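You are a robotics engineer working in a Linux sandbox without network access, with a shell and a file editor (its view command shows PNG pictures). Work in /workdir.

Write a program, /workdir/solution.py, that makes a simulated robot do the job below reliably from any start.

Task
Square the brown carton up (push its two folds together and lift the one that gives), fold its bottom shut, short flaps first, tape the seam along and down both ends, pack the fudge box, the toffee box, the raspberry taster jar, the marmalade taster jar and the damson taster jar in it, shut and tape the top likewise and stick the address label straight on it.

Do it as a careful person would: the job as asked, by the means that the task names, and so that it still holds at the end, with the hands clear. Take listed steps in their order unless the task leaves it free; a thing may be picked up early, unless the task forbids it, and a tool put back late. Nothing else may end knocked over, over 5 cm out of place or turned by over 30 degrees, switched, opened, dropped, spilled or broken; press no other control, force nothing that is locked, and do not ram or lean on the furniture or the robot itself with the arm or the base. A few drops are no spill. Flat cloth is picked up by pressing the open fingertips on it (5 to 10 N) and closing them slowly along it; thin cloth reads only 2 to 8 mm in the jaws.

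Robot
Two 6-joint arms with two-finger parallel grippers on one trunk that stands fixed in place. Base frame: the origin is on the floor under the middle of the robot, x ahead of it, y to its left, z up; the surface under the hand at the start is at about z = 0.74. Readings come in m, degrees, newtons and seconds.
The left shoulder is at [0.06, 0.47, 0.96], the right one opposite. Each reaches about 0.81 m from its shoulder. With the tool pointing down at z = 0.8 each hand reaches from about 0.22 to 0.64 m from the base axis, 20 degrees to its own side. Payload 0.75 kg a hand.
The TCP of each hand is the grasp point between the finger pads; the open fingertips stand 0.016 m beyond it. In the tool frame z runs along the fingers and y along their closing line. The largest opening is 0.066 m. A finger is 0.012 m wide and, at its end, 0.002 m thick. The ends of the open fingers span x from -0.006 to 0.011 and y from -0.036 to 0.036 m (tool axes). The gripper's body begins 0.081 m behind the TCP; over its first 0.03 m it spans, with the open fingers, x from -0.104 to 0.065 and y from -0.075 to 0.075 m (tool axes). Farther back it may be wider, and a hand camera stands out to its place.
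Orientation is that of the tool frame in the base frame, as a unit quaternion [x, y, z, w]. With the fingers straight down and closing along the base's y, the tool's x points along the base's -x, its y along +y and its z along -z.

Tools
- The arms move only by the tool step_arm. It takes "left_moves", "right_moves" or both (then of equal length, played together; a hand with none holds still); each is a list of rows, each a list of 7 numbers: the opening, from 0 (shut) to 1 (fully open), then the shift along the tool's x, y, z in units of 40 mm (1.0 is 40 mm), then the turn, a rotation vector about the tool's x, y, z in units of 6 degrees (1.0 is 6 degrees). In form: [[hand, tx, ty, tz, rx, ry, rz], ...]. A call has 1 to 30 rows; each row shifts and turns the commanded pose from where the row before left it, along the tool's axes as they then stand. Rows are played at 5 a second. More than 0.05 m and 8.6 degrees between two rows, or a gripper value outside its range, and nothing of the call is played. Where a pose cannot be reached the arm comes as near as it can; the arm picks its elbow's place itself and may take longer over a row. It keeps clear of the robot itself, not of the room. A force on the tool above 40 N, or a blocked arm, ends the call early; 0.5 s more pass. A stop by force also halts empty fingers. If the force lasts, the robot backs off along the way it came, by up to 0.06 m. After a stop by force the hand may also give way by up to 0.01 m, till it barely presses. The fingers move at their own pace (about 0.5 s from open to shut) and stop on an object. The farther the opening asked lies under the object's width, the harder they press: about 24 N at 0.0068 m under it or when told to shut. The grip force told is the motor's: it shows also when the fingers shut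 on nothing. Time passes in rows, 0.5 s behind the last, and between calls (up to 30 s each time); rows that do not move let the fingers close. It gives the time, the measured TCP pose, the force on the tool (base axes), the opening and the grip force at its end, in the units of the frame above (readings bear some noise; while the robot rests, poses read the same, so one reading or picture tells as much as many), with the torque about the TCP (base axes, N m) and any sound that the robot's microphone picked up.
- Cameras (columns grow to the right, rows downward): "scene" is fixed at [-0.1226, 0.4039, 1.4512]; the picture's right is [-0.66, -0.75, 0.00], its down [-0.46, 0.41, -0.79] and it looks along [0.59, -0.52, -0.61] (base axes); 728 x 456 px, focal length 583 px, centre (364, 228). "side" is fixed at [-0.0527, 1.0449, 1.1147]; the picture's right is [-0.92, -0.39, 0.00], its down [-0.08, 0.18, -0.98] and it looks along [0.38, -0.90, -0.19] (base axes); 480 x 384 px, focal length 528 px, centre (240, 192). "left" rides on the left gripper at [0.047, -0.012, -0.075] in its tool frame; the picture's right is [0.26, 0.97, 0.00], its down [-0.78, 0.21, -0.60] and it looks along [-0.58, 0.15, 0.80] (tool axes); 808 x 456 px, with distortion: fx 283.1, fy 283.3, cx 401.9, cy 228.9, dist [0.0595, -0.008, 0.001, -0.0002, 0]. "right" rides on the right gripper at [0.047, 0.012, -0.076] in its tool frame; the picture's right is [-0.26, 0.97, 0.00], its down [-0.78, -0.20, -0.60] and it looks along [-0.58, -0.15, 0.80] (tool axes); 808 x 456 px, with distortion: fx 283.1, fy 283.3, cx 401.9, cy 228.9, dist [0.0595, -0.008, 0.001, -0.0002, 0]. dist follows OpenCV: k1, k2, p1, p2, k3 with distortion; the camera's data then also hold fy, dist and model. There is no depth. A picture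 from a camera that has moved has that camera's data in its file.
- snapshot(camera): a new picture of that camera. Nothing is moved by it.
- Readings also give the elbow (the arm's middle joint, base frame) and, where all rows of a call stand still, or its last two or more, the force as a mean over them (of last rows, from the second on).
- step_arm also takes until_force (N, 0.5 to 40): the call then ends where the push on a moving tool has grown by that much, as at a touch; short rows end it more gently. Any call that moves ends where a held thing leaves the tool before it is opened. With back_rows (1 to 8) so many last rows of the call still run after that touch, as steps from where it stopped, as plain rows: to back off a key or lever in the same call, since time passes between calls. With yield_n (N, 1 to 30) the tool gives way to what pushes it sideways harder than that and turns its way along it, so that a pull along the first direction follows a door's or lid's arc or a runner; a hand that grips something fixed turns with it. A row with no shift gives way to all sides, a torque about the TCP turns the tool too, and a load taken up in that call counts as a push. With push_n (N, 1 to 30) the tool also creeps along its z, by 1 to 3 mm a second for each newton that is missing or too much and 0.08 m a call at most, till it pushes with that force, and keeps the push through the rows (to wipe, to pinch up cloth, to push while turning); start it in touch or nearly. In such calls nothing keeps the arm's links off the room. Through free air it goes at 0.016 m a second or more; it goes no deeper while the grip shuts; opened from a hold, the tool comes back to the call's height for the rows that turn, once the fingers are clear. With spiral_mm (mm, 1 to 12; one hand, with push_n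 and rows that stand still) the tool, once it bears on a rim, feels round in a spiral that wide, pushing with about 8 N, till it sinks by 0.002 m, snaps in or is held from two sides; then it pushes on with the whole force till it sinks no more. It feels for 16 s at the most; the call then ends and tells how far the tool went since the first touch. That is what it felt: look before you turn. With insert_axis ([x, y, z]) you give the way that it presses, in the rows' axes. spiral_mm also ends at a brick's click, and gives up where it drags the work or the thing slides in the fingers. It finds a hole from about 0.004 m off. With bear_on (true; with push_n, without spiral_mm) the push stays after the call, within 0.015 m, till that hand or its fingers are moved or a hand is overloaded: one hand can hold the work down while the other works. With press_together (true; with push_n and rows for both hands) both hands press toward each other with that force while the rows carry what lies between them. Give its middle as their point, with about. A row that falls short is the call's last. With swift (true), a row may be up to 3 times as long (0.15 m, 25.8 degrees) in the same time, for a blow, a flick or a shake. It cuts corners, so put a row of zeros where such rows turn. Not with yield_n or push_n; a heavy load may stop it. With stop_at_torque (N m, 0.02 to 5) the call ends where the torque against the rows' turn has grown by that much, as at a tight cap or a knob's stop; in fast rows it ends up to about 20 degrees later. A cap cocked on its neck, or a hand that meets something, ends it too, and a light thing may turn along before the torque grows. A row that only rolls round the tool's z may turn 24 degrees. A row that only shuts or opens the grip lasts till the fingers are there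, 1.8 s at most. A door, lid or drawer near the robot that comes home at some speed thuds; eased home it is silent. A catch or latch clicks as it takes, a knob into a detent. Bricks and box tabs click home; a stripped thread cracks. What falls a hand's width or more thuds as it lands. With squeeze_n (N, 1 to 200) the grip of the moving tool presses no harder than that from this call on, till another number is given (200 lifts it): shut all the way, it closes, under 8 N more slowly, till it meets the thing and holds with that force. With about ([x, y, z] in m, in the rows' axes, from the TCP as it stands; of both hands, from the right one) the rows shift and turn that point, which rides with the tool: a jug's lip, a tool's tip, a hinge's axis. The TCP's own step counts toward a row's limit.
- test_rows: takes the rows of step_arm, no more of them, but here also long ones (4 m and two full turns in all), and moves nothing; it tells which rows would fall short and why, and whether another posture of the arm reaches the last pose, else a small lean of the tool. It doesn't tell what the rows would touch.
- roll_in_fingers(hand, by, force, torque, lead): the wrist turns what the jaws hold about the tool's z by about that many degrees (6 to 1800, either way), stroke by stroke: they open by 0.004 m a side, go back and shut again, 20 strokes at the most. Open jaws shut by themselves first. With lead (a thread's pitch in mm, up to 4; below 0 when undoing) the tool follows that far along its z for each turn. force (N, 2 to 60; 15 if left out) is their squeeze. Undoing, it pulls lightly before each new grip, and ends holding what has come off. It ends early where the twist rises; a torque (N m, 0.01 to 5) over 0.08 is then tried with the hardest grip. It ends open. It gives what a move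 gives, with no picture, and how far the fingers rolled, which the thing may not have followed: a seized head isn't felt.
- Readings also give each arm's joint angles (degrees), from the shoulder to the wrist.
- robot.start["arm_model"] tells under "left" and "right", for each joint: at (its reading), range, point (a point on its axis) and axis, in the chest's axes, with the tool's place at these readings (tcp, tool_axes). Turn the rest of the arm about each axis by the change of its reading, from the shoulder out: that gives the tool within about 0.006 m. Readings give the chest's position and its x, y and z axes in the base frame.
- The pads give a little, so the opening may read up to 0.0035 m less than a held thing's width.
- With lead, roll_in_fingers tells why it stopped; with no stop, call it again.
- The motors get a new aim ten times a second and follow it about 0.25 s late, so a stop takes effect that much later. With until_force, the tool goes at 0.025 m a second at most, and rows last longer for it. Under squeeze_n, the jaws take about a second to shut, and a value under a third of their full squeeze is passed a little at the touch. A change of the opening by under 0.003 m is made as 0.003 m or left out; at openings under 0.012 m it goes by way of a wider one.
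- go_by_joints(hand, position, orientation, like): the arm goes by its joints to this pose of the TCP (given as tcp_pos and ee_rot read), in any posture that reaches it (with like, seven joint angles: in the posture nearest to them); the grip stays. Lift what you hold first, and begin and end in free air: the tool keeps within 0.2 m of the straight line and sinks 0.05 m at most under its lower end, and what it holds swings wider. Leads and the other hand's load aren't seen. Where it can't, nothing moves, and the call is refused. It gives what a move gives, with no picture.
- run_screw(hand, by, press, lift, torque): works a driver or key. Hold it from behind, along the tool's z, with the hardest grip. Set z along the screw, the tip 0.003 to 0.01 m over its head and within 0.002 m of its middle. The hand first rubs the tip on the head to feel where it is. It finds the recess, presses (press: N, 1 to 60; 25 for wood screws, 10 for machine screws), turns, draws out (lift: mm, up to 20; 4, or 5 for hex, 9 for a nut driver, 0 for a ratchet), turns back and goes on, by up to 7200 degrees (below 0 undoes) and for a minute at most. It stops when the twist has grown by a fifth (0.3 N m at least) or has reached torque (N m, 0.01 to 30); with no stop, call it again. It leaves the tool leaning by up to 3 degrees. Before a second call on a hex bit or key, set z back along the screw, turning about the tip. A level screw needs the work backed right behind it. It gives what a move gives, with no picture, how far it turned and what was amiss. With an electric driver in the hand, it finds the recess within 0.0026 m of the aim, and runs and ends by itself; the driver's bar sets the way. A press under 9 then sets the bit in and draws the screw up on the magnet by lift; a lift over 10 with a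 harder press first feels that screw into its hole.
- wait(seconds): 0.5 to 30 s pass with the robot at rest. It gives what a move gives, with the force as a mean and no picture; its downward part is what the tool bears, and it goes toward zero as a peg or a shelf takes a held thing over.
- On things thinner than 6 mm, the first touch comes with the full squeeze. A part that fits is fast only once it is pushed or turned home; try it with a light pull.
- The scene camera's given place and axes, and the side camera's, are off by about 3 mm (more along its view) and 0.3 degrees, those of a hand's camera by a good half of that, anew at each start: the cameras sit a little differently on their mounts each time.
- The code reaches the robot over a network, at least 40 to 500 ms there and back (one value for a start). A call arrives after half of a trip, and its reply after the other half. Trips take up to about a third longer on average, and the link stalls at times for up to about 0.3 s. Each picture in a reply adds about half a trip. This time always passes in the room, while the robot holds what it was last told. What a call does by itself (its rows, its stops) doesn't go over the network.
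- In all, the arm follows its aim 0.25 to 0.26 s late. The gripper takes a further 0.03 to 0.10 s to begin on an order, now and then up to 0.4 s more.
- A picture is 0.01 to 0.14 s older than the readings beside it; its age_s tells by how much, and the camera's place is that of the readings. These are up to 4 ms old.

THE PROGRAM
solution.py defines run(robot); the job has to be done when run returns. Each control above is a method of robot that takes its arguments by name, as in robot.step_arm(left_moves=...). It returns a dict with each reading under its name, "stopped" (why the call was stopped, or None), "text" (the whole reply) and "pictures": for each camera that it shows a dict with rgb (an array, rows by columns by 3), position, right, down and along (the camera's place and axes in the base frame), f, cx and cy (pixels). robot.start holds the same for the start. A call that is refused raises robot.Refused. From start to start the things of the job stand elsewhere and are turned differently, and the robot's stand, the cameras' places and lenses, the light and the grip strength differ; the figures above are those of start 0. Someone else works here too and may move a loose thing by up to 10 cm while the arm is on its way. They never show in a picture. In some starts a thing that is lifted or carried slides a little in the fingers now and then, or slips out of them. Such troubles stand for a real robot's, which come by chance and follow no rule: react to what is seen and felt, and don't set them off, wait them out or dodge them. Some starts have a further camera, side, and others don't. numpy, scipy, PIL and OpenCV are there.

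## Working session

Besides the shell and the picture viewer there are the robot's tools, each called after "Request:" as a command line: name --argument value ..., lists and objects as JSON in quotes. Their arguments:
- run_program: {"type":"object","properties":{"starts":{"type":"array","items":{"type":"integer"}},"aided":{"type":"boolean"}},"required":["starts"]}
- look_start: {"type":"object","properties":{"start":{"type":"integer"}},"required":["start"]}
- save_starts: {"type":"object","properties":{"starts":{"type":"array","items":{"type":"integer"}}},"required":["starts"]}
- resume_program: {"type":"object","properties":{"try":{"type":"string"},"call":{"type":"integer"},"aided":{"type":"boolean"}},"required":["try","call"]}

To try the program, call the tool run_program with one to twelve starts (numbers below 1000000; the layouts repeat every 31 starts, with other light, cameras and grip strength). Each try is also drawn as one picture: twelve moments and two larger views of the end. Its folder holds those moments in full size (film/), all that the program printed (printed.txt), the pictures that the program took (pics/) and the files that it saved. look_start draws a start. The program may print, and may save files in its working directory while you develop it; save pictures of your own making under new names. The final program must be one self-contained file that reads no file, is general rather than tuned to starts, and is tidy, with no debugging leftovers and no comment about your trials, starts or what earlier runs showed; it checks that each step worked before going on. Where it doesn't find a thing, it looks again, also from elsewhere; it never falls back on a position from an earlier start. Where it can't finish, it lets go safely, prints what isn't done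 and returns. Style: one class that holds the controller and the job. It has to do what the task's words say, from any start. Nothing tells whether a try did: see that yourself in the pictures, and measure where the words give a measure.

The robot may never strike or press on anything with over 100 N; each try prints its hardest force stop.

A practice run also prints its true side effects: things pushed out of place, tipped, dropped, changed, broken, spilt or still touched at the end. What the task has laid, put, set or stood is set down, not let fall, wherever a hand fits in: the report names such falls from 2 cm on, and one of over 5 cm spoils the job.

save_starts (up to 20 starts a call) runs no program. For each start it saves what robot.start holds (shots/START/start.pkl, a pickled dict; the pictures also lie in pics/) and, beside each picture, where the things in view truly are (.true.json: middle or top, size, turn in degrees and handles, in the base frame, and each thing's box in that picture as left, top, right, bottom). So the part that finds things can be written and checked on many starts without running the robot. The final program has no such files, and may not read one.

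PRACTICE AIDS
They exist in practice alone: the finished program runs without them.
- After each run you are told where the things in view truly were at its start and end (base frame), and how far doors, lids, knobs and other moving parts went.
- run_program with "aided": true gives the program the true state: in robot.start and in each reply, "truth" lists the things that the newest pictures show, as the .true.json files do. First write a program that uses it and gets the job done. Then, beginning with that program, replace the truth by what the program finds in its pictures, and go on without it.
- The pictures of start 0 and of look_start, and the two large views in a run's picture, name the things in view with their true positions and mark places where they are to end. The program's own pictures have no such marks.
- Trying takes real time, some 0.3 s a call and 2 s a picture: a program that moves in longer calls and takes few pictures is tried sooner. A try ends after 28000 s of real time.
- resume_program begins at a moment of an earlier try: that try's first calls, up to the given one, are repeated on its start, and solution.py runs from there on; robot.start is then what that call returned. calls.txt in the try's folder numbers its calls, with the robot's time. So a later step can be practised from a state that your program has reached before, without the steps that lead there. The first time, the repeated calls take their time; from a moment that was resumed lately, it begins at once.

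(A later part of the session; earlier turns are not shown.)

```bash
cd /workdir; ls; ls src dev; wc -l src/*
```

```text
__pycache__
ck
dev
pics
runs
shots
solution.py
src
start0
dev:
__pycache__
b.sh
ba.py
ba2.py
ba3.py
base0.py
cal0.py
close.py
crop.py
d1.py
d2.py
devtail.py
extra.py
geo.py
kin.py
label_exp.py
last.sh
mk.sh
mock.py
mock2.py
mont.py
plan.py
tape.py
truecam.py
view.py
vw.py

src:
a_head.py
a_vision.py
b_ctrl.py
c_look.py
e_carton.py
f_shut.py
g_tape.py
h_turn.py
i_pack.py
  186 src/a_head.py
   34 src/a_vision.py
  195 src/b_ctrl.py
   72 src/c_look.py
   89 src/e_carton.py
   68 src/f_shut.py
   97 src/g_tape.py
   89 src/h_turn.py
   83 src/i_pack.py
  913 total
```

```bash
cd /workdir; cat src/a_head.py src/a_vision.py
```

```text
"""Erects a carton, packs it, tapes it shut and labels it with two soft-jointed arms."""
import itertools
import math
from collections import namedtuple

import cv2
import numpy as np
from scipy.optimize import least_squares, minimize
from scipy.spatial.transform import Rotation

X, Y, Z = np.eye(3)
HANDS = ('left', 'right')
SIDE = {'left': 1.0, 'right': -1.0}         # sign of y on the hand's own side

# The arm: six joints from the shoulder out.
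LOW = np.radians([-170, -100, 5, -170, 10, -170])
HIGH = np.radians([170, 66, 170, 170, 123, 170])
PLAY = np.radians([0.15, 0.65, 0.48, 0.25, 0.28, 0.28])    # lag that friction leaves in each joint
STIFFNESS = np.array([100.0, 265.0, 240.0, 15.0, 37.0, 10.0])    # N m per radian
UPPER_ARM, FOREARM, WRIST = np.array([0.06, 0.0, 0.3]), 0.3, 0.1997
FLANGE = np.array([[0, 0, 1.0], [0, 1, 0], [-1, 0, 0]])
SPAN, TIP = 0.066, 0.016                    # largest opening; fingertips beyond the TCP

# Usual errors of the joints' readings and of a hand camera's place and axes, and postures that show them.
JOINT_ERROR = np.array([0.015, 0.015, 0.015, 0.04, 0.04, 0.04])
MOUNT_ERROR = np.array([0.0025, 0.0025, 0.0025, 0.003, 0.003, 0.003])
SURVEY = [(45, 12, 78, 0, 80, 45), (50, 5, 80, -15, 100, 30), (45, -25, 120, 0, 55, 65), (30, 10, 85, 45, 40, 95),
          (-10, -10, 110, 40, 35, 115), (-10, 20, 70, 50, 105, 65), (-15, -10, 120, 45, 105, -20),
          (0, -25, 120, 20, 90, -35), (-10, -30, 120, 5, 65, -55)]

TABLE = 0.74
LENGTH, WIDTH, DEPTH, FLAP, BOARD = 0.21, 0.15, 0.101, 0.076, 0.0035      # the carton

PACKING, TAPING, TAPING_YAW = np.array([0.37, 0.0]), np.array([0.365, -0.095]), 49.0    # where it is worked on

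# Its flaps: the way out, the hinge's distance from the middle and its depth under the rim.
FLAPS = {'left': (Y, LENGTH / 2, 0.004), 'right': (-Y, LENGTH / 2, 0.004),
         'far': (X, WIDTH / 2, 0.0), 'near': (-X, WIDTH / 2, 0.0)}

# The tape gun in its own frame: x from the handle to the nose, y toward the blade.
ROLLER, HANDLE = np.array([0.141, -0.051, 0.0]), np.array([-0.050, -0.0165, -0.008])
GUN_TILT = 37       # of the fingers toward its nose

# What is packed: length, width and height, and the squeeze that it bears.
Good = namedtuple('Good', 'size squeeze')
JAR = (0.044, 0.044, 0.042)
GOODS = {'fudge box': Good((0.085, 0.042, 0.028), 10), 'toffee box': Good((0.075, 0.045, 0.034), 10),
         'raspberry taster jar': Good(JAR, 18), 'marmalade taster jar': Good(JAR, 18), 'damson taster jar': Good(JAR, 18)}
HOLD, FLOOR = 0.013, -0.092     # the fingertips under a thing's top; the carton's floor under its rim

# A place for the tool: position, axes, opening (None keeps it) and the force it is to exert.
Aim = namedtuple('Aim', 'p R grip push', defaults=(None, (0.0, 0.0, 0.0)))
Block = namedtuple('Block', 'centre R half')
View = namedtuple('View', 'camera rgb lens distortion place position axes clear')


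def unit(v):
    v = np.asarray(v, float)
    return v / np.linalg.norm(v)


def turn(axis, degrees):
    return cv2.Rodrigues(unit(axis) * math.radians(degrees))[0]


def exp(vector):
    return cv2.Rodrigues(np.asarray(vector, float))[0]


def log(R):
    return Rotation.from_matrix(R).as_rotvec()


def frame(z, x=None, y=None):
    """Axes with the given z, and x or y as near as may be to the given one."""
    z = unit(z)
    if y is not None:
        x = np.cross(y, z)
    x = unit(x - z * np.dot(x, z))
    return np.column_stack([x, np.cross(z, x), z])


def sin(degrees):
    return math.sin(math.radians(degrees))


def cos(degrees):
    return math.cos(math.radians(degrees))


def spin(axis, angle):
    """Rotation about the x, y or z axis (0, 1, 2), in radians."""
    c, s, R = math.cos(angle), math.sin(angle), np.eye(3)
    i, j = (axis + 1) % 3, (axis + 2) % 3
    R[i, i], R[i, j], R[j, i], R[j, j] = c, -s, s, c
    return R


def shoulder(hand):
    return np.array([0.06, 0.47 * SIDE[hand], 0.96])


def linkage(hand, q):
    """TCP, tool axes, and a point on and the direction of each joint's axis."""
    s, base = -SIDE[hand], shoulder(hand)
    waist = spin(2, s * q[0])
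    elbow = base + waist @ spin(1, q[1]) @ UPPER_ARM
    forearm = waist @ spin(1, q[1] + q[2] - math.pi / 2)
    wrist = elbow + forearm[:, 0] * FOREARM
    rolled = forearm @ spin(0, s * q[3])
    R = rolled @ spin(1, q[4]) @ spin(0, s * q[5]) @ FLANGE
    points = np.array([base, base, elbow, wrist, wrist, wrist])
    axes = np.array([s * Z, waist[:, 1], waist[:, 1], s * forearm[:, 0], rolled[:, 1], s * R[:, 2]])
    return wrist + R[:, 2] * WRIST, R, points, axes


def forward(hand, q):
    return linkage(hand, q)[:2]


def inverse(hand, p, R):
    """Joint angles for a tool pose, or None where it is out of reach."""
    s, w = -SIDE[hand], p - R[:, 2] * WRIST - shoulder(hand)
    upper, crank = np.linalg.norm(UPPER_ARM), math.atan2(UPPER_ARM[0], UPPER_ARM[2])
    c = (w @ w - upper ** 2 - FOREARM ** 2) / (2 * upper * FOREARM)
    if abs(c) > 1:
        return None
    bend = math.acos(c)
    lean = math.atan2(math.hypot(w[0], w[1]), w[2]) - math.atan2(FOREARM * math.sin(bend), upper + FOREARM * c)
    heading = math.atan2(w[1], w[0])
    M = (spin(2, heading) @ spin(1, lean + bend - math.pi / 2)).T @ R @ FLANGE.T
    return np.array([s * heading, lean - crank, bend + crank, s * math.atan2(M[1, 0], -M[2, 0]),
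                     math.acos(np.clip(M[0, 0], -1, 1)), s * math.atan2(M[0, 1], M[0, 2])])


def leeway(q):
    """Degrees to the nearest joint limit; the stretched elbow counts as one."""
    if q is None:
        return -90.0
    return math.degrees(min((q - LOW).min(), (HIGH - q).min(), q[2] - 0.45))


def shell(x, y, z, pitch=0.014):
    """Points on the faces of a box with the given extents."""
    axes = [np.linspace(a, b, max(2, math.ceil((b - a) / pitch) + 1)) for a, b in (x, y, z)]
    grid = np.stack(np.meshgrid(*axes, indexing='ij'), -1).reshape(-1, 3)
    return grid[((grid == grid.min(0)) | (grid == grid.max(0))).any(1)]


HAND_PARTS = [shell((-0.038, 0.022), (-0.075, 0.075), (-0.100, -0.077), 0.02),      # rail, cameras and wrist
              shell((0.040, 0.066), (-0.030, 0.030), (-0.097, -0.073), 0.03),
              shell((-0.104, -0.060), (-0.022, 0.022), (-0.135, -0.088), 0.025),
              shell((-0.035, 0.035), (-0.035, 0.035), (-0.225, -0.100), 0.036)]


def finger_shapes(width):
    """Points on each finger, in the tool frame."""
    points = []
    for z in np.linspace(TIP, -0.068, 8):
        low, high, thick = (np.interp(-z, [-TIP, 0.02, 0.045], v) for v in
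                            ([-0.004, -0.018, -0.028], [0.010, 0.021, 0.028], [0.002, 0.020, 0.027]))
        points += [[x, width / 2 + y, z] for x in (low, high) for y in (0.001, thick)]
    return [np.array(points) * [1, side, 1] for side in (1, -1)]


def gap(points, block):
    """Signed distance of each point from a block."""
    d = np.abs((points - block.centre) @ block.R) - block.half
    return np.linalg.norm(np.maximum(d, 0), axis=-1) + np.minimum(d.max(-1), 0)


def between(a, b, t):
    return Aim(a.p + (b.p - a.p) * t, a.R @ exp(log(a.R.T @ b.R) * t), b.grip,
               np.multiply(a.push, 1 - t) + np.multiply(b.push, t))


def shifted(aim, by, **changes):
    return aim._replace(p=aim.p + by, **changes)


GUN = np.vstack([shell((-0.153, -0.03), (-0.03, -0.004), (-0.02, 0.02), 0.02),
                 shell((0.06, 0.153), (-0.063, -0.02), (-0.029, 0.029), 0.02),
                 [[0.032 + 0.055 * cos(a), 0.0075 + 0.055 * sin(a), z] for a in range(0, 360, 20) for z in (-0.029, 0.029)]])
SHAPES = [np.vstack(HAND_PARTS + finger_shapes(SPAN * k / 4)) for k in range(5)]
REACH = np.array([0.5, 0.5, 0.4, 0.2, 0.22, 0.11])      # how far the tool sweeps for a radian of each joint



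def camera_axes(data):
    return Rotation.from_matrix(np.column_stack([data['right'], data['down'], data['along']])).as_matrix()


def project(view, points):
    """Pixel and depth of each point."""
    local = (points - view.position) @ view.axes
    xy = np.clip(local[..., :2] / np.maximum(local[..., 2:], 1e-3), -50, 50)
    square = np.minimum((xy * xy).sum(-1, keepdims=True), 3.0)
    k1, k2, p1, p2, _ = view.distortion
    xy = xy * (1 + square * (k1 + k2 * square) + 2 * (xy @ [p2, p1])[..., None]) + square * [p2, p1]
    return xy * np.diag(view.lens)[:2] + view.lens[:2, 2], local[..., 2]


def match_features(views):
    """For features seen in two views: the two views' numbers, and the rays in each camera's own frame."""
    sift, found = cv2.SIFT_create(1200, contrastThreshold=0.012), []
    for view in views:
        keys, marks = sift.detectAndCompute(cv2.cvtColor(view.rgb, cv2.COLOR_RGB2GRAY), view.clear)
        xy = cv2.undistortPoints(cv2.KeyPoint_convert(keys)[:, None], view.lens, view.distortion)[:, 0]
        found.append((xy, np.sqrt(marks / marks.sum(1, keepdims=True))))
    rows = []
    for (i, (a, marks)), (j, (b, others)) in itertools.combinations(enumerate(found), 2):
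        pairs = np.array([[*a[m.queryIdx], 1, *b[m.trainIdx], 1, i, j] for m, n in cv2.BFMatcher().knnMatch(marks, others, k=2)
                          if m.distance < 0.72 * n.distance])
        if len(pairs) >= 12:
            agree = cv2.findEssentialMat(pairs[:, 0:2], pairs[:, 3:5], np.eye(3), cv2.RANSAC, 0.999, 0.004)[1]
            if agree is not None and agree.sum() >= 10:
                rows += list(pairs[agree[:, 0] > 0][::1 + agree.sum() // 80])
    rows = np.array(rows).reshape(-1, 8)
    rays = [ray / np.linalg.norm(ray, axis=1, keepdims=True) for ray in (rows[:, 0:3], rows[:, 3:6])]
    return rows[:, 6].astype(int), rows[:, 7].astype(int), rays
```

```bash
cd /workdir; cat src/b_ctrl.py src/c_look.py; cat dev/b.sh
```

```text
class Mishap(Exception):
    """A step did not go as it should."""


class Job:
    def __init__(self, robot):
        self.robot, self.reading = robot, robot.start
        self.offset = {h: np.zeros(6) for h in HANDS}       # true joint angles less their readings
        self.command = {h: self.joints(h) for h in HANDS}   # what the robot holds, as it reads joints
        self.lag = {h: np.zeros(6) for h in HANDS}          # which way each joint moved last
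        self.trim = {h: np.zeros(6) for h in HANDS}
        self.aim = {h: Aim(*self.pose(h), 1.0) for h in HANDS}
        self.contact = {h: Z * TIP for h in HANDS}          # where a hand exerts its force, in its own frame
        self.load = {h: np.empty((0, 3)) for h in HANDS}    # points on what a hand carries
        self.blocks = {'table': Block(np.array([0.5, 0, TABLE - 0.5]), np.eye(3), np.array([1, 1.5, 0.5])),
                       'stand': Block(np.array([-0.22, 0, 0.33]), np.eye(3), np.array([0.4, 0.6, 0.5]))}
        self.random = np.random.default_rng(0)
        self.mount, self.mount_error = {}, {camera: np.zeros(6) for camera in (*HANDS, 'scene')}
        for h in HANDS:
            (p, R), data = self.pose(h), robot.start['pictures'][h]
            self.mount[h] = R.T @ (data['position'] - p), R.T @ camera_axes(data)

    # ---------------------------------------------------------------- moving the arms

    def joints(self, hand):
        return np.radians(np.delete(self.reading[hand + '_joint angles'], 2))

    def pose(self, hand):
        """Where the tool truly is."""
        return forward(hand, self.joints(hand) + self.offset[hand])

    def point(self, hand, on_tool):
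        p, R = self.pose(hand)
        return p + R @ on_tool

    def behind(self, hand):
        """How far the fingertips, or the working end of what they hold, stay behind their aim."""
        aim, contact = self.aim[hand], self.contact[hand]
        return aim.p + aim.R @ contact - self.point(hand, contact)

    def width(self, hand):
        return self.reading[hand + '_width']

    def solve(self, hand, aim):
        q = inverse(hand, aim.p, aim.R)
        if leeway(q) < -12 or (q < LOW - 0.06).any() or (q > HIGH + 0.05).any():
            raise RuntimeError(f'the {hand} hand cannot reach {np.round(aim.p, 3)}')
        return q

    def rows(self, hand, path):
        """Rows for step_arm that lead the joints by their friction and by the force to be exerted."""
        before, rows = self.solve(hand, self.aim[hand]), []
        for aim in path:
            q = self.solve(hand, aim)
            self.lag[hand] = np.clip(self.lag[hand] + (q - before) / 0.003, -1, 1)
            p, R, points, axes = linkage(hand, q)
            torque = np.cross(axes, p + R @ self.contact[hand] - points) @ aim.push
            command = q - self.offset[hand] + self.lag[hand] * PLAY + self.trim[hand] + torque / STIFFNESS
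            grip = self.aim[hand].grip if aim.grip is None else aim.grip
            (p0, R0), (p1, R1) = forward(hand, self.command[hand]), forward(hand, command)
            rows.append([grip, *(R0.T @ (p1 - p0) / 0.04), *(np.degrees(log(R0.T @ R1)) / 6)])
            self.command[hand], self.aim[hand], before = command, aim._replace(grip=grip), q
        return np.array(rows)

    def follow(self, paths, **options):
        """Plays a path for each hand given."""
        count = max(map(len, paths.values()))
        rows = {h: self.rows(h, path + path[-1:] * (count - len(path))) for h, path in paths.items()}
        size = np.max([[np.linalg.norm(r[:, 1:4], axis=1) / 1.2, np.linalg.norm(r[:, 4:], axis=1) / 1.4]
                       for r in rows.values()], axis=(0, 1))
        parts = np.maximum(1, np.ceil(size)).astype(int)
        for h in rows:
            rows[h] = np.array([piece for row, n in zip(rows[h], parts) for piece in self.split(row, n)])
        for first in range(0, parts.sum(), 30):
            moves = {h + '_moves': r[first:first + 30].tolist() for h, r in rows.items()}
            self.reading = self.robot.step_arm(**moves, **options)
            if self.reading['stopped'] or 'commanded pose is now' in self.reading['text']:
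                for h in HANDS:
                    self.command[h], self.lag[h], self.trim[h] = self.joints(h), np.zeros(6), np.zeros(6)
                    self.aim[h] = Aim(*self.pose(h), self.aim[h].grip)
                raise Mishap(self.reading['stopped'] or 'a move fell short')

    @staticmethod
    def split(row, count):
        step = exp(np.radians(row[4:]) * 6 / count).T
        return [[row[0], *(np.linalg.matrix_power(step, k) @ row[1:4] / count), *(row[4:] / count)]
                for k in range(count)]

    def move(self, speed=0.15, hold=0, options=None, **aims):
        """Straight moves through an aim or a list of aims for each hand given, in step with each other."""
        aims = {h: a if isinstance(a, list) else [a] for h, a in aims.items()}
        paths, last = {h: [] for h in aims}, dict(self.aim)
        for k in range(max(map(len, aims.values()))):
            goal = {h: a[min(k, len(a) - 1)] for h, a in aims.items()}
            count = max(math.ceil(max(np.linalg.norm(a.p - last[h].p) * 5 / speed,
                                      np.linalg.norm(log(last[h].R.T @ a.R)) / min(0.13, 0.04 + speed),
                                      np.linalg.norm(np.subtract(a.push, last[h].push)) / 3, 0.5))
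                        for h, a in goal.items())
            for h, a in goal.items():
                paths[h] += [between(last[h], a, (i + 1) / count) for i in range(count)]
            last = goal
        return self.follow({h: p + p[-1:] * hold for h, p in paths.items()}, **(options or {}))

    def settle(self, *hands, within=0.0015):
        """Takes out what the joints still lag behind their aim in free air."""
        for _ in range(3):
            late = [h for h in hands if np.linalg.norm(self.behind(h)) > within]
            if not late:
                return
            for h in late:
                error = self.solve(h, self.aim[h]) - self.joints(h) - self.offset[h]
                error[np.abs(error) < 0.0012] = 0
                same = np.sign(error) * self.lag[h] > 0.5
                self.trim[h] = np.clip(self.trim[h] + 0.8 * error * same, -0.03, 0.03)
                self.lag[h] = np.where(error == 0, self.lag[h], np.sign(error))
            self.follow({h: [self.aim[h]] * 2 for h in late})

    def grip(self, hand, opening, **options):
        self.follow({hand: [self.aim[hand]._replace(grip=opening)] * 3}, **options)

    def body(self, hand, q, opening=1.0):
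        """Points on the hand, its load and its arm, and the radius round each."""
        p, R, joints, _ = linkage(hand, q)
        shape = np.vstack([SHAPES[round(opening * 4)], self.load[hand]])
        t = np.linspace(0, 1, 9)[:, None]
        arm = np.vstack([joints[2] + (joints[3] - joints[2]) * t, joints[2] + (joints[1] - joints[2]) * t[:5]])
        return np.vstack([p + shape @ R.T, arm]), np.r_[np.zeros(len(shape)), np.full(len(arm), 0.035)]

    def clearance(self, hand, q, opening=1.0, ignore=(), other=None):
        """Least distance of an arm from the known things and from the other arm at its joints `other`."""
        points, radius = self.body(hand, q, opening)
        least = min((gap(points, b) - radius).min() for name, b in self.blocks.items() if name not in ignore)
        if other is not None:
            theirs, their_radius = self.body(HANDS[hand == 'left'], other)
            apart = np.linalg.norm(points[::3, None] - theirs[::3], axis=2) - radius[::3, None] - their_radius[::3]
            least = min(least, apart.min() - 0.025)
        return least

    def route(self, hand, goal, other):
        """Joint angles along a way clear of things, found by growing two trees toward each other."""
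        start, opening = self.solve(hand, self.aim[hand]), self.aim[hand].grip
        ends = [(q, self.clearance(hand, q, opening, other=other) - 0.003) for q in (start, goal)]

        def free(a, b):
            for t in np.linspace(1, 0, 1 + math.ceil(np.linalg.norm((b - a) * REACH) / 0.015 + 1e-9))[:-1]:
                q = a + (b - a) * t
                need = min(0.025, *(c + 0.1 * np.linalg.norm((q - end) * REACH) for end, c in ends))
                if self.clearance(hand, q, opening, other=other) < need:
                    return False
            return True

        way, trees = [start, goal] if free(start, goal) else None, ([[start]], [[goal]])
        for attempt in range(1500):
            if way:
                break
            own, far = trees[attempt % 2], trees[1 - attempt % 2]
            branch = own[self.random.integers(len(own))]
            q = np.clip(branch[-1] + self.random.normal(0, 0.05, 6) / REACH + [0, -0.1, 0, 0, 0, 0], LOW, HIGH)
            if leeway(q) >= 0 and free(branch[-1], q):
                own.append(branch + [q])
                near = min(far, key=lambda b: np.linalg.norm((b[-1] - q) * REACH))
                if free(q, near[-1]):
                    way = (own[-1] + near[::-1])[::-1 if attempt % 2 else 1]
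        if not way:
            raise RuntimeError(f'no clear way for the {hand} arm')
        short = [0]
        while short[-1] < len(way) - 1:
            i = short[-1]
            short.append(next(j for j in range(len(way) - 1, i, -1) if j == i + 1 or free(way[i], way[j])))
        path = []
        for a, b in zip(short, short[1:]):
            step = way[b] - way[a]
            (p0, R0), (p1, R1) = forward(hand, way[a]), forward(hand, way[b])
            count = math.ceil(max(np.linalg.norm(p1 - p0) / 0.04, np.linalg.norm(log(R0.T @ R1)) / 0.125,
                                  np.abs(step).max() / 0.14, 0.5))
            path += [way[a] + step * (k + 1) / count for k in range(count)]
        return path

    def travel(self, **aims):
        """Takes each hand given to its aim through free air; both at once where they keep apart."""
        here = {h: self.solve(h, self.aim[h]) for h in HANDS}
        there = {h: self.solve(h, a) for h, a in aims.items()}
        ways = {h: self.route(h, q, here[HANDS[h == 'left']] if len(aims) == 1 else None) for h, q in there.items()}
        if len(ways) == 2:
            count = max(map(len, ways.values()))
            a, b = (w + w[-1:] * (count - len(w)) for w in (ways['left'], ways['right']))
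            least = min(0.01, self.clearance('left', a[-1], other=b[-1]), self.clearance('left', a[0], other=b[0]))
            if any(self.clearance('left', p, other=q) < min(least, self.clearance('left', p)) - 0.005
                   for p, q in zip(a, b)):
                return [self.travel(**{h: aim}) for h, aim in aims.items()][-1]
        for h in ways:
            self.trim[h] = np.zeros(6)
        return self.follow({h: [Aim(*forward(h, q), aims[h].grip) for q in way] + [aims[h]] for h, way in ways.items()})


    # ---------------------------------------------------------------- looking

    def look(self, camera):
        """A new picture, with the arms masked out."""
        data = self.robot.snapshot(camera=camera)['pictures'][camera]
        lens = np.array([[data['f'], 0, data['cx']], [0, data.get('fy', data['f']), data['cy']], [0, 0, 1]])
        place = np.array(data['position']), camera_axes(data)
        if camera in HANDS:
            position, axes = self.mount[camera]
            R = place[1] @ axes.T
            place = inverse(camera, place[0] - R @ position, R)
            place = self.joints(camera) if place is None else place
        view = View(camera, data['rgb'], lens, np.array(data.get('dist', np.zeros(5)), float), place,
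                    *self.camera_pose(camera, place), None)
        return view._replace(clear=self.unhidden(view))

    def camera_pose(self, camera, place):
        """A camera's true position and axes, from its given place or from its arm's joint readings."""
        error = self.mount_error[camera]
        if camera not in HANDS:
            return place[0] + error[:3], exp(error[3:]) @ place[1]
        (p, R), (position, axes) = forward(camera, place + self.offset[camera]), self.mount[camera]
        return p + R @ (position + error[:3]), R @ exp(error[3:]) @ axes

    def unhidden(self, view):
        """The pixels that no arm covers."""
        clear = np.ones(view.rgb.shape[:2], np.uint8)
        for hand in HANDS:
            p, R, joints, _ = linkage(hand, self.joints(hand) + self.offset[hand])
            parts = [p + part @ R.T for part in finger_shapes(self.width(hand)) + [self.load[hand]]]
            if hand != view.camera:
                cube = shell(*[(-0.04, 0.04)] * 3, 1)
                parts += [p + part @ R.T for part in HAND_PARTS]
                parts += [np.vstack([a + (b - a) * t + cube for t in np.linspace(0, 1, 6)])
                          for a, b in ((joints[1], joints[2]), (joints[2], joints[3]))]
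            for part in parts:
                pixels, depth = project(view, part)
                if (depth > 0.01).sum() > 2:
                    cv2.fillConvexPoly(clear, cv2.convexHull(pixels[depth > 0.01].astype(np.int32)), 0)
        return cv2.erode(clear, np.ones((15, 15), np.uint8))

    def survey(self):
        """Pictures of the table from many postures; they also tell the errors of the arms' readings."""
        views = []
        for posture in np.radians(SURVEY):
            self.travel(**{h: Aim(*forward(h, posture + self.offset[h]), 1.0) for h in HANDS})
            self.follow({h: [self.aim[h]] for h in HANDS})
            views += [self.look(h) for h in HANDS]
        return views + [self.look('scene')]

    def calibrate(self, views):
        """Finds the joint offsets and camera mounts with which the rays to matched features meet."""
        first, second, rays = match_features(views)
        if len(first) < 300:
            raise Mishap('the cameras show too little to calibrate the arms')

        def misses(x):
            for h, values in zip(HANDS, x[:24].reshape(2, 12)):
                self.offset[h], self.mount_error[h] = values[:6] * JOINT_ERROR, values[6:] * MOUNT_ERROR
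            self.mount_error['scene'] = x[24:] * MOUNT_ERROR * 1.7
            positions, axes = map(np.array, zip(*(self.camera_pose(v.camera, v.place) for v in views)))
            a, b = (np.einsum('nij,nj->ni', axes[index], ray) for index, ray in zip((first, second), rays))
            u, w = (np.cross(positions[second] - positions[first], ray) for ray in (a, b))
            return np.r_[(u * b).sum(1) / np.sqrt((u * u + w * w).sum(1)) * 283, x * 0.5]
        x = np.zeros(30)
        for pixels in (10, 3, 1, 0.5):
            x = least_squares(misses, x, loss='cauchy', f_scale=pixels, max_nfev=12).x
        if np.median(np.abs(misses(x))) > 0.6:
            raise Mishap('the pictures do not agree with the arms')
        self.aim = {h: Aim(*self.pose(h), 1.0) for h in HANDS}
        return [v._replace(**dict(zip(('position', 'axes'), self.camera_pose(v.camera, v.place)))) for v in views]
#!/bin/sh
# dev build: src + harness + stdin, then a dry run
cd /workdir; cat src/*.py dev/devtail.py > solution.py; cat >> solution.py; python3 dev/mock2.py $1 2>&1 | tail -16
```

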